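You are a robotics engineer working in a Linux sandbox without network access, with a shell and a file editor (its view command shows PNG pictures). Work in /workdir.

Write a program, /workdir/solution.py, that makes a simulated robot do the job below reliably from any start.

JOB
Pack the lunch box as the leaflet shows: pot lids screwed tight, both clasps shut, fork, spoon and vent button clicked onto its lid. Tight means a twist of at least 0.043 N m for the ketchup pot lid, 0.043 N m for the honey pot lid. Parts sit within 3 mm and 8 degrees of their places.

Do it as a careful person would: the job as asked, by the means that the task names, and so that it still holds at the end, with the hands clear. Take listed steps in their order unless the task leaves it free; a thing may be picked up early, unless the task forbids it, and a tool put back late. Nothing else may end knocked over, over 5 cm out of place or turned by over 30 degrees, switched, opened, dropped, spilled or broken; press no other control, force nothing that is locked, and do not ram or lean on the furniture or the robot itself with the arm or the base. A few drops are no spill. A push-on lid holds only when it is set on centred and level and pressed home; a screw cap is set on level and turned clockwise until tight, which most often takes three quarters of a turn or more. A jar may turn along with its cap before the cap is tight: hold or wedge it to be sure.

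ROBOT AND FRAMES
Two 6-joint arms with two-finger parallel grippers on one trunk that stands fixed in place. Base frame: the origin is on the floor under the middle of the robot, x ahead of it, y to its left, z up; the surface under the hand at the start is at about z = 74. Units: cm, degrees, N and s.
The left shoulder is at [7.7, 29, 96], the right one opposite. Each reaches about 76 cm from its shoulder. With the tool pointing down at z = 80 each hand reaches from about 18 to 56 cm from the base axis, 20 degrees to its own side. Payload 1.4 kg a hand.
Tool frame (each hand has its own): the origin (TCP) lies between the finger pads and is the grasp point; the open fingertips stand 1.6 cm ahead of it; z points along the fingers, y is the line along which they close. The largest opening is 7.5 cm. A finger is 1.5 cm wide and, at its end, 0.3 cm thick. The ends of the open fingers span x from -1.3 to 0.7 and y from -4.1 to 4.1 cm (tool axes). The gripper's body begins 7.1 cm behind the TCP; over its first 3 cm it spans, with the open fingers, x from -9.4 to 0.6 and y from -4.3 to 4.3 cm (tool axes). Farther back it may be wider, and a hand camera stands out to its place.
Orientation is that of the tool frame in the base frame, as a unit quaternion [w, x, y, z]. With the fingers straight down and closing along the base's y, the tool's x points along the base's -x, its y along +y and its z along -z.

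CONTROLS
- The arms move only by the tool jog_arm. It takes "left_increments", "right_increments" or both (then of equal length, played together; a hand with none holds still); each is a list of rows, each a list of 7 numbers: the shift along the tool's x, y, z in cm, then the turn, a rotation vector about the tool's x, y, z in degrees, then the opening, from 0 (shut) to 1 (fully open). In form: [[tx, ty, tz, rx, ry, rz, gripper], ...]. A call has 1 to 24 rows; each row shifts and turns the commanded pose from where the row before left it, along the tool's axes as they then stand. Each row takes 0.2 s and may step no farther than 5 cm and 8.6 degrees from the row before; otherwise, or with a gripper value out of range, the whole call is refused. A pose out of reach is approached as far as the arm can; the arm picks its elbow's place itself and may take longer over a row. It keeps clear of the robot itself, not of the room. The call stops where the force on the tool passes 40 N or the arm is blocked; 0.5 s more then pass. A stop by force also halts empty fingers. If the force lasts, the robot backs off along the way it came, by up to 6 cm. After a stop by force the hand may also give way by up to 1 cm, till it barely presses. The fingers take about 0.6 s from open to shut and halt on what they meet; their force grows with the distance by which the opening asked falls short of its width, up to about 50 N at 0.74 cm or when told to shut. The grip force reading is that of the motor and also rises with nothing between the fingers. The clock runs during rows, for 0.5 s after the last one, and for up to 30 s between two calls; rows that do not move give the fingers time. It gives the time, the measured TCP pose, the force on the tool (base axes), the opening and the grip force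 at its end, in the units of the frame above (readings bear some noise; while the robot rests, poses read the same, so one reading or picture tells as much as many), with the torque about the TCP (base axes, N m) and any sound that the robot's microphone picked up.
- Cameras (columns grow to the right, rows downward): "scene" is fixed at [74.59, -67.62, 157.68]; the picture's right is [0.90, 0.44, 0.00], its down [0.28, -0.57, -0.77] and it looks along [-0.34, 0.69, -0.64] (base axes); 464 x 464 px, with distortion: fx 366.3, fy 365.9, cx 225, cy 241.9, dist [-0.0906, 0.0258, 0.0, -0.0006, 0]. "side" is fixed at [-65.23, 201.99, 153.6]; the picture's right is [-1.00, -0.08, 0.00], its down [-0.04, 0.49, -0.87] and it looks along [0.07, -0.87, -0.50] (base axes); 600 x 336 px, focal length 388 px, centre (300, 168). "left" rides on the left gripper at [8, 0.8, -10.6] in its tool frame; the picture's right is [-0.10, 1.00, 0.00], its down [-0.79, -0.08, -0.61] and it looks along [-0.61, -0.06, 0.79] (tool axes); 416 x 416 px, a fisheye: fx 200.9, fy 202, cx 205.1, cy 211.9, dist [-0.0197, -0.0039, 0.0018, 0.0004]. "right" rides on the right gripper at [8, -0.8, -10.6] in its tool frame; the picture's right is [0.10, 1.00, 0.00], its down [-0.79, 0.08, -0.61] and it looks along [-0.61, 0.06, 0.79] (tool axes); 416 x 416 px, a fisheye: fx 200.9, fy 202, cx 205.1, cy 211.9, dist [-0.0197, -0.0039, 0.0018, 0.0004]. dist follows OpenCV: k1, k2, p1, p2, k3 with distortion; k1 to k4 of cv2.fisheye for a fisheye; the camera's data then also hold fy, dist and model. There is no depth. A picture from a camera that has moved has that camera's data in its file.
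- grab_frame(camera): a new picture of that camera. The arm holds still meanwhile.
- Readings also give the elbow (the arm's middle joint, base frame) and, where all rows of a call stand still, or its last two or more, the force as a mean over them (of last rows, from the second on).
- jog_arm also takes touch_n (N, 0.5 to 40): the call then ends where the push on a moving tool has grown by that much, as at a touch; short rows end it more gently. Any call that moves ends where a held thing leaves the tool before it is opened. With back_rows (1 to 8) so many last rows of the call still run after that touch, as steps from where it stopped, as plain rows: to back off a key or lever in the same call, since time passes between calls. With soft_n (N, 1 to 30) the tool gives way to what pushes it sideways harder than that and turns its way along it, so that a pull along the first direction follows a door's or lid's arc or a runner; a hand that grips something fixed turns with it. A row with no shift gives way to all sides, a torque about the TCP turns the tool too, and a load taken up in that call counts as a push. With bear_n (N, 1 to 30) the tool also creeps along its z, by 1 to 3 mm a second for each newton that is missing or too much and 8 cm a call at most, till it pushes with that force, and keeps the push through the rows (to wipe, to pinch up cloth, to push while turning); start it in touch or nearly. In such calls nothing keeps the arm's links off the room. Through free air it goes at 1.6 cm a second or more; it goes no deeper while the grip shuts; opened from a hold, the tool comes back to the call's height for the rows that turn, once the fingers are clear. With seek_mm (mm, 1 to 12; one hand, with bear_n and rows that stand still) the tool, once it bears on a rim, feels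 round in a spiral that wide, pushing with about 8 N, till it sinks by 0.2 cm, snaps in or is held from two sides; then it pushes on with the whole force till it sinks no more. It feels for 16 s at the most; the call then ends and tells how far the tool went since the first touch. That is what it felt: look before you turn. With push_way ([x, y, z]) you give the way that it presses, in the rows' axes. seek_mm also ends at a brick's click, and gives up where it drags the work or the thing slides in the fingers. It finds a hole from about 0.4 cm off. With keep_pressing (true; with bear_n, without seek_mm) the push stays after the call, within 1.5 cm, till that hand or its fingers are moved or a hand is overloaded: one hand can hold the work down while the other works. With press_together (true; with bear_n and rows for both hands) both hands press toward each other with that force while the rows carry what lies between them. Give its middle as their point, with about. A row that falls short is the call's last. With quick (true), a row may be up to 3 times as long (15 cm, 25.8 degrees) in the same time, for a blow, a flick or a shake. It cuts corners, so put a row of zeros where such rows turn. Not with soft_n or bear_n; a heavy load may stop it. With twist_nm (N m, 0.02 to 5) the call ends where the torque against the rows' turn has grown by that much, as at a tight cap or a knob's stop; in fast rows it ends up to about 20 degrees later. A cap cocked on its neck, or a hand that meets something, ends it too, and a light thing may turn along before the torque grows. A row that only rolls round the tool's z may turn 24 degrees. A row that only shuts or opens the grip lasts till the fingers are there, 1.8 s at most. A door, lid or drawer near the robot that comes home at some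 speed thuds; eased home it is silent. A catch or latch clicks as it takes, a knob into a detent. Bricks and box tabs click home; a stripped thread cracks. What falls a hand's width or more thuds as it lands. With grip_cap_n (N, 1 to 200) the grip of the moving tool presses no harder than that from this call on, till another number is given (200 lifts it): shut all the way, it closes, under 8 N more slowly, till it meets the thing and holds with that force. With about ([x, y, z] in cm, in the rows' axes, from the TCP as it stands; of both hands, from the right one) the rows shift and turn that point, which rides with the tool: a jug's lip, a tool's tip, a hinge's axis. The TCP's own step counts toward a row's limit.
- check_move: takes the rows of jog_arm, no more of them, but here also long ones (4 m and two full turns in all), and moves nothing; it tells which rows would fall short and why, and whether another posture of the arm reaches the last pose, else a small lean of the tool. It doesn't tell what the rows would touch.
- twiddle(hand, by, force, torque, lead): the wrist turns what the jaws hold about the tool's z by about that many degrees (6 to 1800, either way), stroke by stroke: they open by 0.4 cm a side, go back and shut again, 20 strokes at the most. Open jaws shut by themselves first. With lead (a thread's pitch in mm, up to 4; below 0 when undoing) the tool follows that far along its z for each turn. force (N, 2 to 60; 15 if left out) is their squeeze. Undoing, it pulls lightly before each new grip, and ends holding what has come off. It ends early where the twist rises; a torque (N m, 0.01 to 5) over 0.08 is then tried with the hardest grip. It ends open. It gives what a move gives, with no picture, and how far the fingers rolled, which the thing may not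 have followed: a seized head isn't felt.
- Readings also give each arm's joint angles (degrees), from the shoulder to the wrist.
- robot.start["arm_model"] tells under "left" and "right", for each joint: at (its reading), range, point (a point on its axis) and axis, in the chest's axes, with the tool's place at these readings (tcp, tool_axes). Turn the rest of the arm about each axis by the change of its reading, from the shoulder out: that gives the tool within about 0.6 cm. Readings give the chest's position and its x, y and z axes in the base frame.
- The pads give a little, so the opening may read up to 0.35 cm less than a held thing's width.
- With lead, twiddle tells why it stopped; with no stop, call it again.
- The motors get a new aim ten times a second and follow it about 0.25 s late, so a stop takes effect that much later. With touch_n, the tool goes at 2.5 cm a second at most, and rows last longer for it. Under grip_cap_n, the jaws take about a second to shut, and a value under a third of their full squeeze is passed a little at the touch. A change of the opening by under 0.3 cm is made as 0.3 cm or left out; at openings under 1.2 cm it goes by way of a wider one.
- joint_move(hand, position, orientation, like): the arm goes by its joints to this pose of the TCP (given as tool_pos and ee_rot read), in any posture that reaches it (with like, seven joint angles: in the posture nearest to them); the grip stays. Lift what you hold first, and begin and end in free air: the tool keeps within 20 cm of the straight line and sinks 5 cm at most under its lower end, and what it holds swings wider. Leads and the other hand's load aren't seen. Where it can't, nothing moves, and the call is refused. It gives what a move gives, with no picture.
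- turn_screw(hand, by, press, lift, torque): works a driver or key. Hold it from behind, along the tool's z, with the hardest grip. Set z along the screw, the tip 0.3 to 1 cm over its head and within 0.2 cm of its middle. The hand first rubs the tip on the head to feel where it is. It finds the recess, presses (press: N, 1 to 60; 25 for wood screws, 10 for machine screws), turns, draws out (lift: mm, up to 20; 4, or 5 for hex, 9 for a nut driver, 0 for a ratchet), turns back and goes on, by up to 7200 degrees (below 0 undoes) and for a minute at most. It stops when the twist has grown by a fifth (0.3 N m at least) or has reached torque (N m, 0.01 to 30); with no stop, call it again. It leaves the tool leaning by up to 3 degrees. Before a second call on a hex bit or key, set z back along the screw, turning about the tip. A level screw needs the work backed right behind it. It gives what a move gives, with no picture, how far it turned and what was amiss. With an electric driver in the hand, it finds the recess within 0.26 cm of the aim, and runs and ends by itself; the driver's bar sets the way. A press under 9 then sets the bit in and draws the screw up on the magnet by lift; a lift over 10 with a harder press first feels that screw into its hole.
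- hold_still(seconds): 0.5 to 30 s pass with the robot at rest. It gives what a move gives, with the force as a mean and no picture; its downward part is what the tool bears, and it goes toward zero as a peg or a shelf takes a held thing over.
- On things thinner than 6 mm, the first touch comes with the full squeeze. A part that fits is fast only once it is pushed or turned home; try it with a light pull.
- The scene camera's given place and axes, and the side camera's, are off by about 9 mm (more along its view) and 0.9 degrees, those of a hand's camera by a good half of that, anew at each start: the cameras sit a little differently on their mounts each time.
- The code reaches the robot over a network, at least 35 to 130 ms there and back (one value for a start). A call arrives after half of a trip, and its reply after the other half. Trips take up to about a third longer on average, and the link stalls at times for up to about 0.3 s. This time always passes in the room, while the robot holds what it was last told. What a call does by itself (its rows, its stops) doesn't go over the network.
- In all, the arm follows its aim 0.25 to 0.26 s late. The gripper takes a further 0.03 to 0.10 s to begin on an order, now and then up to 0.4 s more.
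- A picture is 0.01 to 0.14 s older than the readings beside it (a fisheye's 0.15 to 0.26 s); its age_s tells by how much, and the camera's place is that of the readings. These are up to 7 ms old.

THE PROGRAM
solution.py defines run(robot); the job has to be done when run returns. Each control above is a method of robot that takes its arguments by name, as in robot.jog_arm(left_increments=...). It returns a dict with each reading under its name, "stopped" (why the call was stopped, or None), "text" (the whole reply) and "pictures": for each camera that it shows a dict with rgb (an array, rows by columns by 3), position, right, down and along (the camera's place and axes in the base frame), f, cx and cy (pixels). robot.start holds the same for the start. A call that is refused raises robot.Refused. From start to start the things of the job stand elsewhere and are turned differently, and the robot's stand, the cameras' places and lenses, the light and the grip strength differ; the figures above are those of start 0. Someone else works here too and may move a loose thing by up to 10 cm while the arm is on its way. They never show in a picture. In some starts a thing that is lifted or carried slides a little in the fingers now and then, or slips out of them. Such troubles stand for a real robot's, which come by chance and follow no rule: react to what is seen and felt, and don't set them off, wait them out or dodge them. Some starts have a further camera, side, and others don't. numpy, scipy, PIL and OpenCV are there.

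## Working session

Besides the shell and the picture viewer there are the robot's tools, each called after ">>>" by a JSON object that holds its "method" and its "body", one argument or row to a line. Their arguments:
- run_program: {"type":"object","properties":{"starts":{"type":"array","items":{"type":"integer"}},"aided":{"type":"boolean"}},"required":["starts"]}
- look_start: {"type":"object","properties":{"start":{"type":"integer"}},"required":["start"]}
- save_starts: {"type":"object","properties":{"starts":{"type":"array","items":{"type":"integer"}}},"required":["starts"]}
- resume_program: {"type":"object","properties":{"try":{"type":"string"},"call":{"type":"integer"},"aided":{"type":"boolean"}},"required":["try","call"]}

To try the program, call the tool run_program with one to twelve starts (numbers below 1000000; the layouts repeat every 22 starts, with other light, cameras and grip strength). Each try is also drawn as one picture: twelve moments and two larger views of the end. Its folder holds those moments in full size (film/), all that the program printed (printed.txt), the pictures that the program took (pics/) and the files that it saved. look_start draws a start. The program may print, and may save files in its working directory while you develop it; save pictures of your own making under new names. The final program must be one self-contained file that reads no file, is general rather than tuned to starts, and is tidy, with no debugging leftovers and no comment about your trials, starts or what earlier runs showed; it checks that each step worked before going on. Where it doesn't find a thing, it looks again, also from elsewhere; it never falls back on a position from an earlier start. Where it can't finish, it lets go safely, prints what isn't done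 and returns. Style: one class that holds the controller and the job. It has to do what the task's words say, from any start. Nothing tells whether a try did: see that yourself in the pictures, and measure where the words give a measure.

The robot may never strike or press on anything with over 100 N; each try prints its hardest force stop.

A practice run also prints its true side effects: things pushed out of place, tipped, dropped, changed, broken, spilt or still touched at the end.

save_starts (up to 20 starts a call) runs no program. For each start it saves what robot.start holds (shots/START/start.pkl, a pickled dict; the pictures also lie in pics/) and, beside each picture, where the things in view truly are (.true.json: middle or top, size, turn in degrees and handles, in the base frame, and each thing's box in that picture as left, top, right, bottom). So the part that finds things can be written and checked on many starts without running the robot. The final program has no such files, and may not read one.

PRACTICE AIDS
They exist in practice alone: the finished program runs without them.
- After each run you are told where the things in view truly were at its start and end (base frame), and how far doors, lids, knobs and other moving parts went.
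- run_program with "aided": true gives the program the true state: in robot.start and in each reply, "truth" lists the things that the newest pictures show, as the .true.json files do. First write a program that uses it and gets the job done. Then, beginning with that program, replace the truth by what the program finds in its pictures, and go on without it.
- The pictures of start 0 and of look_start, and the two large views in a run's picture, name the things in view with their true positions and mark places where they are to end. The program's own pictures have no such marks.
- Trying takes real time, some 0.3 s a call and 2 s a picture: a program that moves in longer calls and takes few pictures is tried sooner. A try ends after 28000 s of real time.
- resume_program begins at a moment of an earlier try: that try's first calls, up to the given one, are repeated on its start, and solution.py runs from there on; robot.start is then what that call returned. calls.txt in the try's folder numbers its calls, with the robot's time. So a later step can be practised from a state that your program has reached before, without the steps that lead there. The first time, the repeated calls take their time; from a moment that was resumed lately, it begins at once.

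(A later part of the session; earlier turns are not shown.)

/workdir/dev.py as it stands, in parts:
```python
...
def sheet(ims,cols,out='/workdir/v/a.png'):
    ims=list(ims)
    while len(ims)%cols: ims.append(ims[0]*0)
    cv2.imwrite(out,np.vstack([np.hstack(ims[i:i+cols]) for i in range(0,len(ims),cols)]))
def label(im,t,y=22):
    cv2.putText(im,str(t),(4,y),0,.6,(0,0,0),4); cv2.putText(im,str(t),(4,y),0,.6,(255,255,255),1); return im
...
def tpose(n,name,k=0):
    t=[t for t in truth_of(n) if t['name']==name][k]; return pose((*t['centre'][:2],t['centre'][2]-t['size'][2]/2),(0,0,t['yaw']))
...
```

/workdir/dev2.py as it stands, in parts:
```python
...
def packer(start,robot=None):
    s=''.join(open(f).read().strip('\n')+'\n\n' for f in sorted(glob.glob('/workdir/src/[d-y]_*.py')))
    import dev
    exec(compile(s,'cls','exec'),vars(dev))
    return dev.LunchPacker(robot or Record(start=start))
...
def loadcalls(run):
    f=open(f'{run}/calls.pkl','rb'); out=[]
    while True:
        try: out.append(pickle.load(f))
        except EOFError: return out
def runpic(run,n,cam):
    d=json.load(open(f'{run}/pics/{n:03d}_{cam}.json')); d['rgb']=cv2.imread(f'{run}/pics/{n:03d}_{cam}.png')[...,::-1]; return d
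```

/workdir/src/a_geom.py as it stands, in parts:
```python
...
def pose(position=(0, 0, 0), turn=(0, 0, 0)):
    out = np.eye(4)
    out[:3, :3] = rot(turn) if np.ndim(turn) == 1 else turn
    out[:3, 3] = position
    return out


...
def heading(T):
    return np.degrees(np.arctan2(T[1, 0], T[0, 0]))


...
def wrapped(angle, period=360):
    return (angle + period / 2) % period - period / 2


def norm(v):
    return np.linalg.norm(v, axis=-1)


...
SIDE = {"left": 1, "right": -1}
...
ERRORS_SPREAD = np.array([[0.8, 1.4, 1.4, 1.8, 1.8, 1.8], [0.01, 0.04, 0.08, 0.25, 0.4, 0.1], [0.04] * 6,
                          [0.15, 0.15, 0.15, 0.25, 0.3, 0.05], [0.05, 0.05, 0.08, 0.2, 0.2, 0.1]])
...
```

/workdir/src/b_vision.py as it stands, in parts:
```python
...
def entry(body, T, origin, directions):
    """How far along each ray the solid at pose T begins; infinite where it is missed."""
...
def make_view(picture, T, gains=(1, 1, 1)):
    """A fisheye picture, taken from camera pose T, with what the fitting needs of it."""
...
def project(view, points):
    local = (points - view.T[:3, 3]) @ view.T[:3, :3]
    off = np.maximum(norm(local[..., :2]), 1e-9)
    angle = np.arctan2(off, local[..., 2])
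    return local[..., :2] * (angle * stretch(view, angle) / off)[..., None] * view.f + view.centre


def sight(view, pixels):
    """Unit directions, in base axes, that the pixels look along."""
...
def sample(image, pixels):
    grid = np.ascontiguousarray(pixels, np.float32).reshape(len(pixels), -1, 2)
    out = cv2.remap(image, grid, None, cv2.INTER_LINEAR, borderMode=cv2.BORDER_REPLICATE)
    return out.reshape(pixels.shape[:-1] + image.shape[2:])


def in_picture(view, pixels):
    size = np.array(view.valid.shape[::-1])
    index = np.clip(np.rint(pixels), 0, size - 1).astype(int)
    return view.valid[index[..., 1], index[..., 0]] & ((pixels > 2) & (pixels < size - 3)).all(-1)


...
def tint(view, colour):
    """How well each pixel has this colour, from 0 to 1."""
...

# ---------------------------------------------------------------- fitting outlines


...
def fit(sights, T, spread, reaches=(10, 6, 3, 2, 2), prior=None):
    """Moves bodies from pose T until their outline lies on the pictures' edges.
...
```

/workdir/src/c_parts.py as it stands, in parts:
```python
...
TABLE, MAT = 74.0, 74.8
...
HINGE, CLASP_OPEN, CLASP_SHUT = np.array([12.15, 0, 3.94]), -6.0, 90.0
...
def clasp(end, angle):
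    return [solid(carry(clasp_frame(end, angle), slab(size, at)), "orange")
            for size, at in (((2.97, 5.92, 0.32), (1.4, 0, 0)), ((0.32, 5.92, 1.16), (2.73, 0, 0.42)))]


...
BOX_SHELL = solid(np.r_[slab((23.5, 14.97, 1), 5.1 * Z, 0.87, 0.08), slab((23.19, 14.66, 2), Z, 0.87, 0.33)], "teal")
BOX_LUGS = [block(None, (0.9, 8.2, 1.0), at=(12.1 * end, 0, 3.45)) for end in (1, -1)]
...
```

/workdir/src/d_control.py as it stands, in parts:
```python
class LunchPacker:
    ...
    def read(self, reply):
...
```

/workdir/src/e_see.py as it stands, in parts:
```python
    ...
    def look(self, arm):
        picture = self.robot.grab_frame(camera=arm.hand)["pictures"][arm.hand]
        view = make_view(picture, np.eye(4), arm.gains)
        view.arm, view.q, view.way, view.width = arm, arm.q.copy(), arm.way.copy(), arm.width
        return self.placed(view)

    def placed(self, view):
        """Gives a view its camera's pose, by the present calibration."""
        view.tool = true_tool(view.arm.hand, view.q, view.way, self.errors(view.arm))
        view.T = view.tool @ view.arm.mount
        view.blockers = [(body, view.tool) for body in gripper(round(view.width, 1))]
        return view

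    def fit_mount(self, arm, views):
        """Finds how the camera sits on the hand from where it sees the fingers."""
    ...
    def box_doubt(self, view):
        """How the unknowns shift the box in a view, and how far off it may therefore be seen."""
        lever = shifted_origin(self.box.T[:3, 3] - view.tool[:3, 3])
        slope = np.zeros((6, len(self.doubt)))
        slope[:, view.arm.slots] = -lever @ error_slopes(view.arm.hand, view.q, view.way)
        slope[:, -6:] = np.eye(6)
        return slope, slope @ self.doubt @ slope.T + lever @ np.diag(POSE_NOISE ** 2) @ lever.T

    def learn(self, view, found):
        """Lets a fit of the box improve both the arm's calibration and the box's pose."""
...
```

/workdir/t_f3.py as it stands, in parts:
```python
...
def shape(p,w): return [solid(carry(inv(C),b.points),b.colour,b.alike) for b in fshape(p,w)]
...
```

View /workdir/v/a.png

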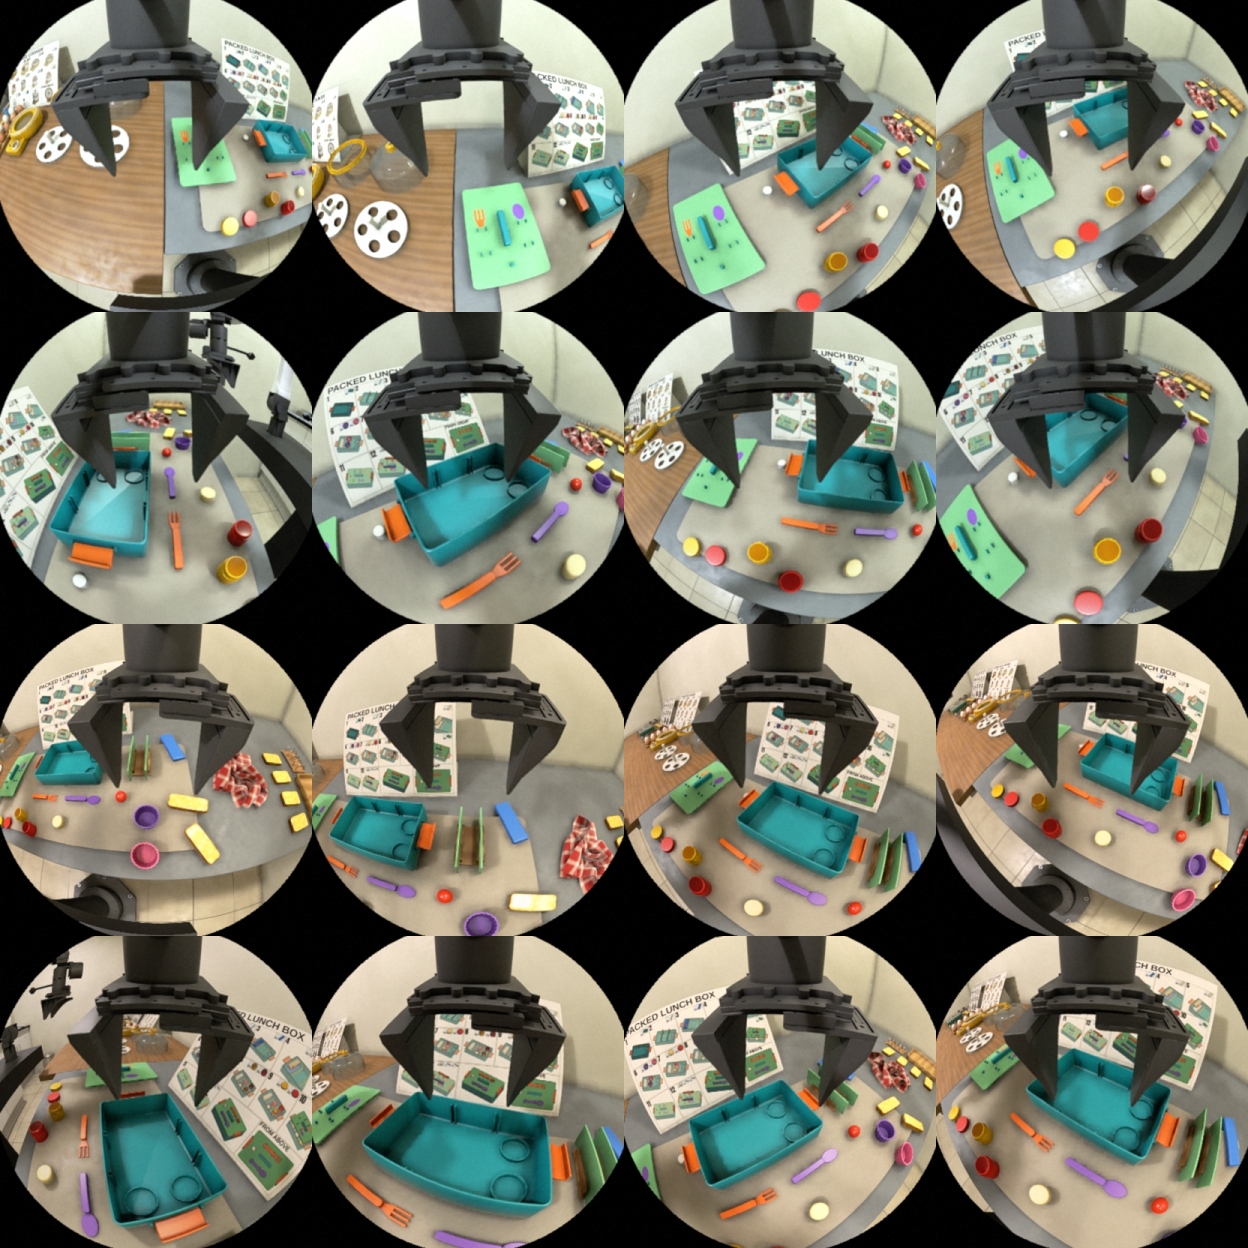

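>>> {"method": "run_program", "body": {
  "starts": [2,3,4,5,6,7,8,9,10,11],
  "aided": true
}}

```text
start 2: the program ran to its end; ended at 59 s after 35 calls; force stops 0; side effects: none; picture: runs/014_start2/film.png
truly, at the start (base frame, cm): lunch box middle [59.4, -14.5, 77.6], turned -90.0 degrees; divider middle [59.7, -34.8, 77.5], turned -90.0 degrees; divider middle [59.7, -39.2, 77.5], turned -90.0 degrees; ice pack middle [67.8, -45.4, 75.5], turned 77.0 degrees; egg bread finger middle [42.7, -39.8, 75.6], turned -87.0 degrees; egg bread finger middle [38.1, -49.5, 75.6], turned -82.0 degrees; pink snack cup middle [38.4, -23.5, 76.1], turned 117.0 degrees; purple snack cup middle [33.4, -31.4, 75.9], turned -177.0 degrees; cherry tomato middle [47.4, -32.9, 76.2], turned -90.0 degrees; round cheese middle [52.7, -29.6, 75.8], turned -98.0 degrees; ketchup pot middle [37.6, 15.7, 76.5], turned 65.0 degrees; honey pot middle [34.7, 0.1, 76.5], turned -83.0 degrees; lunch box lid middle [56.6, 16.8, 76.2], turned 83.0 degrees; ketchup pot lid middle [41.7, 7.4, 75.4], turned 59.0 degrees; honey pot lid middle [36.0, 23.8, 75.0], turned -149.0 degrees; lunch fork middle [47.2, -6.4, 75.3], turned -90.0 degrees
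truly, at the end (base frame, cm): lunch box middle [59.4, -14.5, 77.6], turned -90.0 degrees; divider middle [59.7, -34.8, 77.5], turned -90.0 degrees; divider middle [59.7, -39.2, 77.5], turned -90.0 degrees; ice pack middle [67.8, -45.4, 75.5], turned 77.0 degrees; egg bread finger middle [42.7, -39.8, 75.6], turned -87.0 degrees; egg bread finger middle [38.1, -49.5, 75.6], turned -82.0 degrees; pink snack cup middle [38.4, -23.5, 76.1], turned 117.0 degrees; purple snack cup middle [33.4, -31.4, 75.9], turned -177.0 degrees; cherry tomato middle [47.4, -32.9, 76.2], turned -90.0 degrees; round cheese middle [52.7, -29.6, 75.8], turned -98.0 degrees; ketchup pot middle [37.6, 15.7, 76.5], turned 65.0 degrees; honey pot middle [34.7, 0.1, 76.5], turned -83.0 degrees; lunch box lid middle [56.6, 16.8, 76.2], turned 83.0 degrees; ketchup pot lid middle [41.7, 7.4, 75.4], turned 59.0 degrees; honey pot lid middle [36.0, 23.8, 75.0], turned -149.0 degrees; lunch fork middle [47.2, -6.4, 75.3], turned -90.0 degrees
35 59.1

start 3: the program ran to its end; ended at 57 s after 35 calls; force stops 0; side effects: none; picture: runs/014_start3/film.png
truly, at the start (base frame, cm): lunch box middle [48.5, -9.0, 77.6], turned -90.0 degrees; divider middle [49.0, -29.3, 77.5], turned -90.0 degrees; divider middle [49.0, -33.7, 77.5], turned -90.0 degrees; ice pack middle [55.9, -47.4, 75.2], turned 128.0 degrees; egg bread finger middle [35.4, -47.2, 75.3], turned -95.0 degrees; egg bread finger middle [34.4, -40.9, 75.6], turned -95.0 degrees; pink snack cup middle [24.9, -16.5, 76.1], turned -144.0 degrees; purple snack cup middle [29.3, -31.8, 76.1], turned -139.0 degrees; cherry tomato middle [36.7, -27.5, 76.2], turned -90.0 degrees; round cheese middle [22.5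, -2.5, 75.5], turned -86.0 degrees; ketchup pot middle [26.6, -24.2, 76.5], turned 91.0 degrees; honey pot middle [25.7, 8.2, 76.5], turned 161.0 degrees; lunch box lid middle [45.6, 29.4, 76.1], turned -76.0 degrees; ketchup pot lid middle [54.2, 11.2, 75.4], turned -70.0 degrees; honey pot lid middle [24.4, 19.1, 75.4], turned -51.0 degrees; lunch fork middle [36.3, -1.0, 75.3], turned -90.0 degrees
truly, at the end (base frame, cm): lunch box middle [48.5, -9.0, 77.6], turned -90.0 degrees; divider middle [49.0, -29.3, 77.5], turned -90.0 degrees; divider middle [49.0, -33.7, 77.5], turned -90.0 degrees; ice pack middle [55.9, -47.4, 75.2], turned 128.0 degrees; egg bread finger middle [35.4, -47.2, 75.3], turned -95.0 degrees; egg bread finger middle [34.4, -40.9, 75.6], turned -95.0 degrees; pink snack cup middle [24.9, -16.5, 76.1], turned -144.0 degrees; purple snack cup middle [29.3, -31.8, 76.1], turned -139.0 degrees; cherry tomato middle [36.7, -27.5, 76.2], turned -90.0 degrees; round cheese middle [22.5, -2.5, 75.5], turned -86.0 degrees; ketchup pot middle [26.6, -24.2, 76.5], turned 91.0 degrees; honey pot middle [25.7, 8.2, 76.5], turned 161.0 degrees; lunch box lid middle [45.6, 29.4, 76.1], turned -76.0 degrees; ketchup pot lid middle [54.2, 11.2, 75.4], turned -70.0 degrees; honey pot lid middle [24.4, 19.1, 75.4], turned -51.0 degrees; lunch fork middle [36.3, -1.0, 75.3], turned -90.0 degrees
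35 57.4

start 4: the program ran to its end; ended at 59 s after 35 calls; force stops 0; side effects: none; picture: runs/014_start4/film.png
truly, at the start (base frame, cm): lunch box middle [53.7, 3.6, 77.6], turned -89.0 degrees; divider middle [54.5, -16.7, 77.5], turned -89.0 degrees; divider middle [54.5, -21.1, 77.5], turned -89.0 degrees; ice pack middle [58.4, -30.2, 75.5], turned 101.0 degrees; egg bread finger middle [37.6, -22.2, 75.6], turned -86.0 degrees; egg bread finger middle [29.8, -34.1, 75.4], turned -142.0 degrees; pink snack cup middle [28.3, -6.1, 76.0], turned 71.0 degrees; purple snack cup middle [41.1, -31.2, 76.1], turned -176.0 degrees; cherry tomato middle [42.1, -15.1, 76.2], turned -89.0 degrees; round cheese middle [30.2, 5.5, 75.8], turned -7.0 degrees; ketchup pot middle [35.5, 16.1, 76.5], turned -75.0 degrees; honey pot middle [26.5, 15.3, 76.1], turned -35.0 degrees; lunch box lid middle [52.7, 30.3, 76.2], turned -88.0 degrees; ketchup pot lid middle [34.3, 22.6, 75.4], turned 161.0 degrees; honey pot lid middle [27.2, 37.8, 75.1], turned 3.0 degrees; lunch fork middle [41.3, 11.4, 75.3], turned -89.0 degrees
truly, at the end (base frame, cm): lunch box middle [53.7, 3.6, 77.6], turned -89.0 degrees; divider middle [54.5, -16.7, 77.5], turned -89.0 degrees; divider middle [54.5, -21.1, 77.5], turned -89.0 degrees; ice pack middle [58.4, -30.2, 75.5], turned 101.0 degrees; egg bread finger middle [37.6, -22.2, 75.6], turned -86.0 degrees; egg bread finger middle [29.8, -34.1, 75.4], turned -142.0 degrees; pink snack cup middle [28.3, -6.1, 76.0], turned 71.0 degrees; purple snack cup middle [41.1, -31.2, 76.1], turned -176.0 degrees; cherry tomato middle [42.1, -15.1, 76.2], turned -89.0 degrees; round cheese middle [30.2, 5.5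, 75.8], turned -7.0 degrees; ketchup pot middle [35.5, 16.1, 76.5], turned -75.0 degrees; honey pot middle [26.5, 15.3, 76.1], turned -35.0 degrees; lunch box lid middle [52.7, 30.3, 76.2], turned -88.0 degrees; ketchup pot lid middle [34.3, 22.6, 75.4], turned 161.0 degrees; honey pot lid middle [27.2, 37.8, 75.1], turned 3.0 degrees; lunch fork middle [41.3, 11.4, 75.3], turned -89.0 degrees
35 58.7

start 5: the program ran to its end; ended at 57 s after 35 calls; force stops 0; side effects: none; picture: runs/014_start5/film.png
truly, at the start (base frame, cm): lunch box middle [52.4, -17.1, 77.6], turned 85.0 degrees; divider middle [49.0, -34.3, 77.5], turned -90.0 degrees; divider middle [49.0, -38.7, 77.5], turned -90.0 degrees; ice pack middle [44.8, -48.9, 75.5], turned 162.0 degrees; egg bread finger middle [32.0, -39.5, 75.6], turned -87.0 degrees; egg bread finger middle [28.6, -51.2, 75.5], turned -161.0 degrees; pink snack cup middle [29.0, -22.5, 76.1], turned -90.0 degrees; purple snack cup middle [24.2, -31.8, 76.1], turned -73.0 degrees; cherry tomato middle [36.7, -32.5, 76.2], turned -90.0 degrees; round cheese middle [39.8, 3.5, 75.8], turned -15.0 degrees; ketchup pot middle [28.2, -11.1, 76.5], turned -169.0 degrees; honey pot middle [24.8, 3.0, 76.5], turned 144.0 degrees; lunch box lid middle [45.0, 14.5, 76.2], turned 0.0 degrees; ketchup pot lid middle [25.3, 10.6, 75.4], turned 135.0 degrees; honey pot lid middle [22.6, 23.2, 75.0], turned -172.0 degrees; lunch fork middle [36.3, -6.0, 75.3], turned -90.0 degrees
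truly, at the end (base frame, cm): lunch box middle [52.4, -17.1, 77.6], turned 85.0 degrees; divider middle [49.0, -34.3, 77.5], turned -90.0 degrees; divider middle [49.0, -38.7, 77.5], turned -90.0 degrees; ice pack middle [44.8, -48.9, 75.5], turned 162.0 degrees; egg bread finger middle [32.0, -39.5, 75.6], turned -87.0 degrees; egg bread finger middle [28.6, -51.2, 75.5], turned -161.0 degrees; pink snack cup middle [29.0, -22.5, 76.1], turned -90.0 degrees; purple snack cup middle [24.2, -31.8, 76.1], turned -73.0 degrees; cherry tomato middle [36.7, -32.5, 76.2], turned -90.0 degrees; round cheese middle [39.8, 3.5, 75.8], turned -15.0 degrees; ketchup pot middle [28.2, -11.1, 76.5], turned -169.0 degrees; honey pot middle [24.8, 3.0, 76.5], turned 144.0 degrees; lunch box lid middle [45.0, 14.5, 76.2], turned 0.0 degrees; ketchup pot lid middle [25.3, 10.6, 75.4], turned 135.0 degrees; honey pot lid middle [22.6, 23.2, 75.0], turned -172.0 degrees; lunch fork middle [36.3, -6.0, 75.3], turned -90.0 degrees
35 57.3

start 6: the program ran to its end; ended at 57 s after 35 calls; force stops 0; side effects: none; picture: runs/014_start6/film.png
truly, at the start (base frame, cm): lunch box middle [54.5, -3.9, 77.6], turned -89.0 degrees; divider middle [55.4, -24.2, 77.5], turned -89.0 degrees; divider middle [55.5, -28.6, 77.5], turned -89.0 degrees; ice pack middle [58.8, -40.1, 75.5], turned -105.0 degrees; egg bread finger middle [38.5, -29.8, 75.6], turned -86.0 degrees; egg bread finger middle [38.9, -40.2, 75.6], turned -90.0 degrees; pink snack cup middle [30.4, -11.3, 76.1], turned -154.0 degrees; purple snack cup middle [35.4, -21.6, 76.1], turned -89.0 degrees; cherry tomato middle [43.1, -22.7, 76.2], turned -89.0 degrees; round cheese middle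 [27.4, -24.7, 75.0], turned 15.0 degrees; ketchup pot middle [36.5, 3.4, 76.5], turned -143.0 degrees; honey pot middle [31.5, 13.9, 76.5], turned -88.0 degrees; lunch box lid middle [55.9, 32.7, 76.0], turned 108.0 degrees; ketchup pot lid middle [30.8, 19.8, 75.4], turned 179.0 degrees; honey pot lid middle [28.3, 26.6, 75.2], turned -177.0 degrees; lunch fork middle [42.2, 3.8, 75.3], turned -89.0 degrees
truly, at the end (base frame, cm): lunch box middle [54.5, -3.9, 77.6], turned -89.0 degrees; divider middle [55.4, -24.2, 77.5], turned -89.0 degrees; divider middle [55.5, -28.6, 77.5], turned -89.0 degrees; ice pack middle [58.8, -40.1, 75.5], turned -105.0 degrees; egg bread finger middle [38.5, -29.8, 75.6], turned -86.0 degrees; egg bread finger middle [38.9, -40.2, 75.6], turned -90.0 degrees; pink snack cup middle [30.4, -11.3, 76.1], turned -154.0 degrees; purple snack cup middle [35.4, -21.6, 76.1], turned -89.0 degrees; cherry tomato middle [43.1, -22.7, 76.2], turned -89.0 degrees; round cheese middle [27.4, -24.7, 75.0], turned 15.0 degrees; ketchup pot middle [36.5, 3.4, 76.5], turned -143.0 degrees; honey pot middle [31.5, 13.9, 76.5], turned -88.0 degrees; lunch box lid middle [55.9, 32.7, 76.0], turned 108.0 degrees; ketchup pot lid middle [30.8, 19.8, 75.4], turned 179.0 degrees; honey pot lid middle [28.3, 26.6, 75.2], turned -177.0 degrees; lunch fork middle [42.2, 3.8, 75.3], turned -89.0 degrees
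35 56.8

start 7: the program ran to its end; ended at 60 s after 35 calls; force stops 0; side effects: none; picture: runs/014_start7/film.png
truly, at the start (base frame, cm): lunch box middle [55.0, -6.3, 77.6], turned 84.0 degrees; divider middle [54.1, -29.4, 77.5], turned -90.0 degrees; divider middle [54.1, -33.8, 77.5], turned -90.0 degrees; ice pack middle [57.9, -40.8, 75.5], turned -69.0 degrees; egg bread finger middle [33.8, -36.4, 75.6], turned 80.0 degrees; egg bread finger middle [34.6, -46.4, 75.5], turned -67.0 degrees; pink snack cup middle [30.7, -18.0, 76.1], turned 105.0 degrees; purple snack cup middle [34.1, -26.5, 76.1], turned -90.0 degrees; cherry tomato middle [41.8, -27.7, 76.2], turned -90.0 degrees; round cheese middle [33.9, -9.2, 75.8], turned -90.0 degrees; ketchup pot middle [25.8, 25.9, 75.7], turned -45.0 degrees; honey pot middle [33.3, 6.3, 76.5], turned -90.0 degrees; lunch box lid middle [58.4, 21.4, 76.1], turned -2.0 degrees; ketchup pot lid middle [36.8, 30.3, 74.6], turned -177.0 degrees; honey pot lid middle [36.3, 21.5, 75.4], turned 30.0 degrees; lunch fork middle [41.2, -1.2, 75.3], turned -90.0 degrees
truly, at the end (base frame, cm): lunch box middle [55.0, -6.3, 77.6], turned 84.0 degrees; divider middle [54.1, -29.4, 77.5], turned -90.0 degrees; divider middle [54.1, -33.8, 77.5], turned -90.0 degrees; ice pack middle [57.9, -40.8, 75.5], turned -69.0 degrees; egg bread finger middle [33.8, -36.4, 75.6], turned 80.0 degrees; egg bread finger middle [34.6, -46.4, 75.5], turned -67.0 degrees; pink snack cup middle [30.7, -18.0, 76.1], turned 105.0 degrees; purple snack cup middle [34.1, -26.5, 76.1], turned -90.0 degrees; cherry tomato middle [41.8, -27.7, 76.2], turned -90.0 degrees; round cheese middle [33.9, -9.2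, 75.8], turned -90.0 degrees; ketchup pot middle [25.8, 25.9, 75.7], turned -45.0 degrees; honey pot middle [33.3, 6.3, 76.5], turned -90.0 degrees; lunch box lid middle [58.4, 21.4, 76.1], turned -2.0 degrees; ketchup pot lid middle [36.8, 30.3, 74.6], turned -177.0 degrees; honey pot lid middle [36.3, 21.5, 75.4], turned 30.0 degrees; lunch fork middle [41.2, -1.2, 75.3], turned -90.0 degrees
35 60.3

start 8: the program ran to its end; ended at 58 s after 35 calls; force stops 0; side effects: none; picture: runs/014_start8/film.png
truly, at the start (base frame, cm): lunch box middle [53.1, -14.6, 77.6], turned -90.0 degrees; divider middle [53.5, -34.9, 77.5], turned -90.0 degrees; divider middle [53.5, -39.3, 77.5], turned -90.0 degrees; ice pack middle [57.2, -50.3, 75.5], turned -126.0 degrees; egg bread finger middle [36.4, -40.0, 75.6], turned -87.0 degrees; egg bread finger middle [34.0, -46.6, 75.6], turned 97.0 degrees; pink snack cup middle [41.2, -55.2, 75.3], turned -177.0 degrees; purple snack cup middle [33.5, -31.8, 76.1], turned -90.0 degrees; cherry tomato middle [41.2, -33.0, 76.2], turned -90.0 degrees; round cheese middle [27.4, -10.4, 75.5], turned 10.0 degrees; ketchup pot middle [47.7, 1.5, 76.5], turned 179.0 degrees; honey pot middle [30.1, 1.0, 76.5], turned -170.0 degrees; lunch box lid middle [54.1, 20.3, 76.0], turned -20.0 degrees; ketchup pot lid middle [60.8, 2.3, 75.4], turned -103.0 degrees; honey pot lid middle [31.2, 17.3, 75.4], turned 104.0 degrees; lunch fork middle [40.9, -6.5, 75.3], turned -90.0 degrees
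truly, at the end (base frame, cm): lunch box middle [53.1, -14.6, 77.6], turned -90.0 degrees; divider middle [53.5, -34.9, 77.5], turned -90.0 degrees; divider middle [53.5, -39.3, 77.5], turned -90.0 degrees; ice pack middle [57.2, -50.3, 75.5], turned -126.0 degrees; egg bread finger middle [36.4, -40.0, 75.6], turned -87.0 degrees; egg bread finger middle [34.0, -46.6, 75.6], turned 97.0 degrees; pink snack cup middle [41.2, -55.2, 75.3], turned -177.0 degrees; purple snack cup middle [33.5, -31.8, 76.1], turned -90.0 degrees; cherry tomato middle [41.2, -33.0, 76.2], turned -90.0 degrees; round cheese middle [27.4, -10.4, 75.5], turned 10.0 degrees; ketchup pot middle [47.7, 1.5, 76.5], turned 179.0 degrees; honey pot middle [30.1, 1.0, 76.5], turned -170.0 degrees; lunch box lid middle [54.1, 20.3, 76.0], turned -20.0 degrees; ketchup pot lid middle [60.8, 2.3, 75.4], turned -103.0 degrees; honey pot lid middle [31.2, 17.3, 75.4], turned 104.0 degrees; lunch fork middle [40.9, -6.5, 75.3], turned -90.0 degrees
35 58.4

start 9: the program ran to its end; ended at 59 s after 35 calls; force stops 0; side effects: none; picture: runs/014_start9/film.png
truly, at the start (base frame, cm): lunch box middle [52.1, -9.6, 77.6], turned 93.0 degrees; divider middle [49.4, -28.4, 77.5], turned -90.0 degrees; divider middle [49.3, -32.8, 77.5], turned -90.0 degrees; ice pack middle [34.2, -48.5, 74.7], turned -91.0 degrees; egg bread finger middle [49.2, -39.9, 75.6], turned 66.0 degrees; egg bread finger middle [27.7, -39.3, 75.6], turned 89.0 degrees; pink snack cup middle [26.2, -15.3, 76.1], turned 138.0 degrees; purple snack cup middle [28.2, -32.1, 76.1], turned 91.0 degrees; cherry tomato middle [37.1, -26.6, 76.2], turned -90.0 degrees; round cheese middle [32.4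, -5.4, 75.8], turned 91.0 degrees; ketchup pot middle [26.3, -2.3, 76.5], turned -9.0 degrees; honey pot middle [22.0, 13.9, 76.1], turned -74.0 degrees; lunch box lid middle [48.0, 24.4, 76.2], turned 72.0 degrees; ketchup pot lid middle [29.8, 13.6, 75.4], turned -92.0 degrees; honey pot lid middle [24.7, 25.2, 75.4], turned -30.0 degrees; lunch fork middle [36.7, -0.1, 75.3], turned -90.0 degrees
truly, at the end (base frame, cm): lunch box middle [52.1, -9.6, 77.6], turned 93.0 degrees; divider middle [49.4, -28.4, 77.5], turned -90.0 degrees; divider middle [49.3, -32.8, 77.5], turned -90.0 degrees; ice pack middle [34.2, -48.5, 74.7], turned -91.0 degrees; egg bread finger middle [49.2, -39.9, 75.6], turned 66.0 degrees; egg bread finger middle [27.7, -39.3, 75.6], turned 89.0 degrees; pink snack cup middle [26.2, -15.3, 76.1], turned 138.0 degrees; purple snack cup middle [28.2, -32.1, 76.1], turned 91.0 degrees; cherry tomato middle [37.1, -26.6, 76.2], turned -90.0 degrees; round cheese middle [32.4, -5.4, 75.8], turned 91.0 degrees; ketchup pot middle [26.3, -2.3, 76.5], turned -9.0 degrees; honey pot middle [22.0, 13.9, 76.1], turned -74.0 degrees; lunch box lid middle [48.0, 24.4, 76.2], turned 72.0 degrees; ketchup pot lid middle [29.8, 13.6, 75.4], turned -92.0 degrees; honey pot lid middle [24.7, 25.2, 75.4], turned -30.0 degrees; lunch fork middle [36.7, -0.1, 75.3], turned -90.0 degrees
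35 58.6

start 10: the program ran to its end; ended at 57 s after 35 calls; force stops 0; side effects: none; picture: runs/014_start10/film.png
truly, at the start (base frame, cm): lunch box middle [54.7, -7.2, 77.6], turned -73.0 degrees; divider middle [54.0, -34.3, 77.5], turned -90.0 degrees; divider middle [54.0, -38.7, 77.5], turned -90.0 degrees; ice pack middle [50.0, -49.7, 75.5], turned 126.0 degrees; egg bread finger middle [37.0, -39.5, 75.6], turned -87.0 degrees; egg bread finger middle [33.7, -45.7, 75.6], turned -77.0 degrees; pink snack cup middle [27.6, -21.3, 75.9], turned -158.0 degrees; purple snack cup middle [30.6, -32.3, 76.1], turned -85.0 degrees; cherry tomato middle [41.7, -32.5, 76.2], turned -90.0 degrees; round cheese middle [35.3, 0.6, 75.8], turned -36.0 degrees; ketchup pot middle [27.4, 1.9, 76.2], turned -32.0 degrees; honey pot middle [31.0, 24.4, 76.1], turned 81.0 degrees; lunch box lid middle [51.2, 23.1, 76.1], turned -38.0 degrees; ketchup pot lid middle [27.9, 9.7, 75.2], turned 38.0 degrees; honey pot lid middle [32.7, 17.0, 75.4], turned -90.0 degrees; lunch fork middle [41.3, -6.0, 75.3], turned -90.0 degrees
truly, at the end (base frame, cm): lunch box middle [54.7, -7.2, 77.6], turned -73.0 degrees; divider middle [54.0, -34.3, 77.5], turned -90.0 degrees; divider middle [54.0, -38.7, 77.5], turned -90.0 degrees; ice pack middle [50.0, -49.7, 75.5], turned 126.0 degrees; egg bread finger middle [37.0, -39.5, 75.6], turned -87.0 degrees; egg bread finger middle [33.7, -45.7, 75.6], turned -77.0 degrees; pink snack cup middle [27.6, -21.3, 75.9], turned -158.0 degrees; purple snack cup middle [30.6, -32.3, 76.1], turned -85.0 degrees; cherry tomato middle [41.7, -32.5, 76.2], turned -90.0 degrees; round cheese middle [35.3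, 0.6, 75.8], turned -36.0 degrees; ketchup pot middle [27.4, 1.9, 76.2], turned -32.0 degrees; honey pot middle [31.0, 24.4, 76.1], turned 81.0 degrees; lunch box lid middle [51.2, 23.1, 76.1], turned -38.0 degrees; ketchup pot lid middle [27.9, 9.7, 75.2], turned 38.0 degrees; honey pot lid middle [32.7, 17.0, 75.4], turned -90.0 degrees; lunch fork middle [41.3, -6.0, 75.3], turned -90.0 degrees
35 56.7

start 11: the program ran to its end; ended at 58 s after 35 calls; force stops 0; side effects: none; picture: runs/014_start11/film.png
truly, at the start (base frame, cm): lunch box middle [54.4, -4.2, 77.6], turned -89.0 degrees; divider middle [55.2, -24.5, 77.5], turned -89.0 degrees; divider middle [55.3, -28.9, 77.5], turned -89.0 degrees; ice pack middle [59.1, -38.1, 75.5], turned -59.0 degrees; egg bread finger middle [38.3, -30.0, 75.6], turned -86.0 degrees; egg bread finger middle [33.1, -39.0, 75.6], turned -172.0 degrees; pink snack cup middle [35.0, -13.0, 76.1], turned -89.0 degrees; purple snack cup middle [30.9, -23.3, 76.1], turned -97.0 degrees; cherry tomato middle [42.9, -22.9, 76.2], turned -89.0 degrees; round cheese middle [47.7, -36.1, 75.8], turned 79.0 degrees; ketchup pot middle [35.4, 2.6, 76.5], turned -75.0 degrees; honey pot middle [34.2, 11.0, 76.5], turned -89.0 degrees; lunch box lid middle [50.1, 32.1, 76.2], turned 49.0 degrees; ketchup pot lid middle [33.3, 19.0, 75.4], turned -89.0 degrees; honey pot lid middle [31.7, 33.2, 75.1], turned 40.0 degrees; lunch fork middle [42.1, 3.6, 75.3], turned -89.0 degrees
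truly, at the end (base frame, cm): lunch box middle [54.4, -4.2, 77.6], turned -89.0 degrees; divider middle [55.2, -24.5, 77.5], turned -89.0 degrees; divider middle [55.3, -28.9, 77.5], turned -89.0 degrees; ice pack middle [59.1, -38.1, 75.5], turned -59.0 degrees; egg bread finger middle [38.3, -30.0, 75.6], turned -86.0 degrees; egg bread finger middle [33.1, -39.0, 75.6], turned -172.0 degrees; pink snack cup middle [35.0, -13.0, 76.1], turned -89.0 degrees; purple snack cup middle [30.9, -23.3, 76.1], turned -97.0 degrees; cherry tomato middle [42.9, -22.9, 76.2], turned -89.0 degrees; round cheese middle [47.7, -36.1, 75.8], turned 79.0 degrees; ketchup pot middle [35.4, 2.6, 76.5], turned -75.0 degrees; honey pot middle [34.2, 11.0, 76.5], turned -89.0 degrees; lunch box lid middle [50.1, 32.1, 76.2], turned 49.0 degrees; ketchup pot lid middle [33.3, 19.0, 75.4], turned -89.0 degrees; honey pot lid middle [31.7, 33.2, 75.1], turned 40.0 degrees; lunch fork middle [42.1, 3.6, 75.3], turned -89.0 degrees
35 58.2
```

```bash
cd /workdir && cat >> dev2.py <<'EOF'
def rundir(s): return sorted(glob.glob(f'/workdir/runs/01[34]_start{s}'))[0]
def surveyed(s,run=None):
    """packer and its views from a logged run"""
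    run=run or rundir(s); C=loadcalls(run); p=packer(C[0][2]); out=[]
    fs=[f for f in sorted(glob.glob(run+'/pics/*.png'),key=lambda f:int(os.path.basename(f).split('_')[0])) if not os.path.basename(f).startswith('000_')]
    for name,k,r in C[1:]:
        if name=='grab_frame':
            f=fs.pop(0); n,cam=os.path.basename(f)[:-4].split('_'); pic=runpic(run,int(n),cam)
            if cam in SIDE:
                p.robot=Record(grab_frame=lambda camera:{'pictures':{cam:pic}}); out.append(p.look(p.arms[list(SIDE).index(cam)]))
        elif 'left_tool_pos' in r: p.read(r)
    return p,out
EOF
cat > t_s1.py <<'EOF'
from dev2 import *
import dev
# colour statistics of box, mat, fingers per arm
for s in range(12):
    p,V=surveyed(s); o=[]
    for arm in p.arms:
        vs=[v for v in V if v.arm is arm]
        fg=[];teal=[];al=[]
        for v in vs:
            px=np.argwhere(v.valid)[::7][:,::-1]; d=sight(v,px); hit=np.min([entry(b,T,v.T[:3,3],d) for b,T in v.blockers[:2]+v.blockers[3:5]],0)<np.inf
            c=v.rgb[px[:,1],px[:,0]]; fg.append(np.median(c[hit],0)); teal.append(np.median(v.rgb[tint(v,'teal')>.8],0)); al.append(c.mean(0))
        f=lambda a:(np.array(a)/np.array(a)[:,1:2])[:,[0,2]]
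        o.append('%s fing %s±%s %3.0f teal %s all %s'%(arm.hand[0],f(fg).mean(0),f(fg).std(0),np.mean(fg),f(teal).mean(0),f(al).mean(0)))
    print(s,*o)
EOF
python3 t_s1.py
```

```text
0 l fing [1.   0.89]±[0.05 0.04]  45 teal [0.39 1.03] all [0.99 0.89] r fing [1.06 0.84]±[0.02 0.04]  40 teal [0.28 0.99] all [1.   0.88]
1 l fing [0.96 0.86]±[0.03 0.04]  46 teal [0.42 1.03] all [0.96 0.89] r fing [1.06 0.8 ]±[0.02 0.05]  44 teal [0.34 1.  ] all [1.02 0.86]
2 l fing [1.   0.85]±[0.05 0.04]  58 teal [0.36 0.99] all [1.03 0.85] r fing [0.96 0.86]±[0.02 0.04]  44 teal [0.3  1.03] all [0.96 0.89]
3 l fing [1.01 0.75]±[0.07 0.05]  22 teal [0.36 0.99] all [1.   0.84] r fing [0.96 0.83]±[0.02 0.05]  29 teal [0.31 1.03] all [0.93 0.89]
4 l fing [0.97 0.96]±[0.05 0.04]  57 teal [0.38 1.07] all [0.95 0.92] r fing [1.02 0.87]±[0.03 0.05]  49 teal [0.28 1.01] all [1.01 0.89]
5 l fing [0.99 0.79]±[0.04 0.05]  28 teal [0.28 1.  ] all [1.   0.84] r fing [0.97 0.85]±[0.02 0.05]  30 teal [0.26 1.02] all [0.93 0.88]
6 l fing [0.94 0.96]±[0.04 0.03]  35 teal [0.39 1.1 ] all [0.96 0.95] r fing [0.93 0.94]±[0.04 0.04]  39 teal [0.27 1.1 ] all [0.94 0.94]
7 l fing [0.93 0.88]±[0.05 0.05]  37 teal [0.27 1.05] all [0.96 0.89] r fing [0.94 0.88]±[0.03 0.03]  42 teal [0.28 1.06] all [0.94 0.91]
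8 l fing [0.93 0.89]±[0.03 0.05]  43 teal [0.35 1.05] all [0.96 0.89] r fing [0.97 0.87]±[0.03 0.04]  46 teal [0.31 1.05] all [0.95 0.9 ]
9 l fing [1.03 0.8 ]±[0.07 0.05]  45 teal [0.38 0.95] all [1.03 0.81] r fing [1.03 0.82]±[0.04 0.04]  40 teal [0.31 1.  ] all [0.99 0.86]
10 l fing [1.01 0.84]±[0.04 0.05]  44 teal [0.42 0.99] all [1.02 0.85] r fing [0.97 0.85]±[0.04 0.04]  45 teal [0.29 1.03] all [0.95 0.89]
11 l fing [0.92 0.98]±[0.06 0.04]  44 teal [0.4  1.08] all [0.96 0.94] r fing [0.96 0.95]±[0.02 0.03]  48 teal [0.3  1.09] all [0.94 0.95]
```

```bash
cd /workdir && python3 - <<'EOF'
s=open('src/b_vision.py').read()
s=s.replace('''# ---------------------------------------------------------------- fitting outlines
''','''# ---------------------------------------------------------------- maps of the table

MAP_CORNER, MAP_CELL, MAP_SHAPE = np.array([14.0, -66.0]), 0.25, (272, 512)


def cell_places(cells):
    return MAP_CORNER + MAP_CELL * np.asarray(cells, float)


def unhidden(view):
    """1 where a pixel shows the room, 0 where it shows a known thing in the way."""
    pixels = np.indices(np.array(view.valid.shape) // 4)[::-1].reshape(2, -1).T * 4 + 1.5
    rays = sight(view, pixels)
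    hit = np.min([entry(body, T, view.T[:3, 3], rays) for body, T in view.blockers], 0) < np.inf
    hit = cv2.dilate(np.uint8(hit.reshape(len(view.valid) // 4, -1)), np.ones((3, 3)))
    return np.float32(view.valid & (cv2.resize(hit, view.valid.shape[::-1]) == 0))


def mapper(views, z):
    """Gives a function that averages one image of each view over the level plane at z."""
    plane = np.dstack([cell_places(np.indices(MAP_SHAPE).transpose(1, 2, 0)), np.full(MAP_SHAPE, z)])
    layers = []
    for view in views:
        pixels, ray = np.float32(project(view, plane)), plane - view.T[:3, 3]
        layers.append((pixels, np.float32(sample(unhidden(view), pixels) * in_picture(view, pixels)
                                          * (ray[..., 2] / norm(ray) ** 2 * 30) ** 2)))
    total = sum(weight for _, weight in layers) + 0.01
    return lambda image: sum(sample(image(view), pixels) * weight for view, (pixels, weight) in zip(views, layers)) / total


def largest_patch(mask):
    """Middle, heading, length and breadth of the rectangle around a map's largest patch."""
    count, labels, stats, _ = cv2.connectedComponentsWithStats(np.uint8(mask))
    if count < 2:
        return None
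    cells = np.argwhere(labels == 1 + np.argmax(stats[1:, cv2.CC_STAT_AREA]))
    middle, size, angle = cv2.minAreaRect(np.float32(cell_places(cells)))
    return np.array(middle), angle + 90 * (size[1] > size[0]), max(size), min(size)


# ---------------------------------------------------------------- fitting outlines
''')
open('src/b_vision.py','w').write(s)
EOF
cat > src/g_survey.py <<'EOF'
    # ------------------------------------------------------------ the first survey

    def balance(self, arm, views):
        """Takes the camera's colour cast out of its pictures, and finds its mount."""
        mean = np.mean([view.rgb[view.valid].mean(0) for view in views], 0)
        arm.gains = np.array([0.98, 1.0, 0.885]) * mean[1] / mean
        for view in views:
            vars(view).update(vars(make_view(view.picture, view.T, arm.gains)))
        self.fit_mount(arm, views)
        for view in views:
            self.placed(view)

    def spot_box(self, views):
        """The box's rough pose, up to a half turn; None if it does not show."""
        teal = mapper(views, MAT + 3)(lambda view: tint(view, "teal")) > 0.5
        patch = largest_patch(cv2.morphologyEx(np.uint8(teal), cv2.MORPH_OPEN, np.ones((9, 9))))
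        return pose((*patch[0], MAT), patch[1] * Z) if patch and patch[2] > 18 and patch[3] > 10 else None

    def loosen_box(self, shift=3.0, turn=6.0):
        """Forgets exactly where the box stands."""
        self.doubt[-6:] = self.doubt[:, -6:] = 0
        self.doubt[-6:, -6:] = np.diag([shift, shift, 0.02, 0.05, 0.05, turn]) ** 2

    def sight_box(self, view):
        """Fits the box in a view and learns from it; tells whether it was there."""
        spread = self.box_doubt(self.placed(view))[1]
        reaches = (24, 20, 16, 12, 8, 6, 4, 3, 2, 2) if spread[0, 0] + spread[1, 1] > 0.25 else (5, 3, 2, 2)
        found = fit([(view, self.box_bodies())], self.box.T, spread, reaches)
        seen = found.support > 0.5 and found.count > 40
        if seen:
            self.learn(view, found)
            self.placed(view)
        return seen

    def box_bodies(self):
        return [BOX_SHELL] + BOX_LUGS + clasp(1, CLASP_OPEN) + clasp(-1, CLASP_OPEN)

    def calibrate(self, views):
        """Learns the arms' errors from views of the box, the nearest first."""
        views = sorted(views, key=lambda view: norm(view.T[:3, 3] - self.box.T[:3, 3]))
        for _ in range(2):
            self.doubt = np.diag(np.r_[ERRORS_SPREAD.ravel(), ERRORS_SPREAD.ravel(), np.ones(6)] ** 2)
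            self.loosen_box()
            seen = [self.sight_box(view) for view in views]
        for view in views:
            self.placed(view)
        return seen
EOF
python3 - <<'EOF'
s=open('/workdir/src/e_see.py').read()
s=s.replace("view.arm, view.q, view.way, view.width = arm, arm.q.copy(), arm.way.copy(), arm.width","view.picture, view.arm, view.q, view.way, view.width = picture, arm, arm.q.copy(), arm.way.copy(), arm.width")
open('/workdir/src/e_see.py','w').write(s)
EOF
cat > t_s2.py <<'EOF'
from dev2 import *
ims=[]
def calibrated(s,verbose=True):
    t=time.time(); p,V=surveyed(s); T0=tpose(s,'lunch box')
    for arm in p.arms: p.balance(arm,[v for v in V if v.arm is arm])
    e=[]
    for k in (8,0):
        T=p.spot_box(V[k:k+4]); e.append(np.r_[T[:2,3]-T0[:2,3],wrapped(heading(T)-heading(T0),180)])
    p.box=Record(T=T); seen=p.calibrate(V)
    if verbose: print(s,*e,''.join('.X'[not b] for b in seen),p.box.T[:2,3]-T0[:2,3],wrapped(heading(p.box.T)-heading(T0),180).round(2),'t %.1f'%(time.time()-t))
    return p,V
if __name__=='__main__':
  for s in range(12):
    p,V=calibrated(s); pickle.dump((p.state,p.doubt,[(a.mount,a.gains) for a in p.arms],p.box.T),open(f'v/cal{s}.pkl','wb'))
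    if s<6:
        m=mapper(V,MAT); ims.append(label(np.ascontiguousarray(np.dstack([m(lambda v:v.rgb[...,k]) for k in (2,1,0)]).clip(0,255).astype(np.uint8)[::-1,::-1]),s))
  sheet(ims,3)
EOF
python3 t_s2.py
```

```text
0 [ 0.53  0.49 -2.88] [ 0.74 -2.87  2.33] ................ [0.3  0.77] 0.84 t 1.8
1 [ 0.71  0.09 -0.99] [ 3.28 -3.17 -0.36] ................ [-0.43  0.86] 0.81 t 1.8
2 [2.73 0.25 0.  ] [ 2.94 -4.25  2.66] ................ [-0.55 -0.13] -0.91 t 1.7
3 [0.29 0.14 1.1 ] [ 2.38 -1.5   0.  ] ................ [0.05 0.61] 0.86 t 1.7
4 [ 2.42  4.9  -1.  ] [ 0.78 -1.63  3.57] ................ [-0.58 -0.63] -1.43 t 1.8
5 [-0.17 -0.97  1.5 ] [-1.69  0.28 -1.12] ................ [1.6  0.88] 1.25 t 1.7
6 [ 1.12  0.65 -1.  ] [ 3.14 -3.89  3.51] ................ [-0.23  0.28] 0.69 t 1.8
7 [ 1.22  0.91 -5.53] [-1.26  0.63 -3.46] ................ [ 0.49 -1.15] -0.94 t 1.8
8 [-0.85 -1.4   0.  ] [ 0.77 -3.28  0.  ] ................ [2.1  1.48] 0.97 t 1.7
9 [0.86 0.84 1.76] [ 1.3  -1.43  2.71] ................ [-0.12 -0.42] -0.55 t 1.7
10 [ 0.62 -0.22  3.85] [ 4.08 -3.59  4.37] ................ [-0.13  0.86] 1.42 t 1.8
11 [ 1.1  -0.1  -2.79] [ 0.73 -2.17 -1.  ] ................ [0.13 0.13] 0.1 t 1.8
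```

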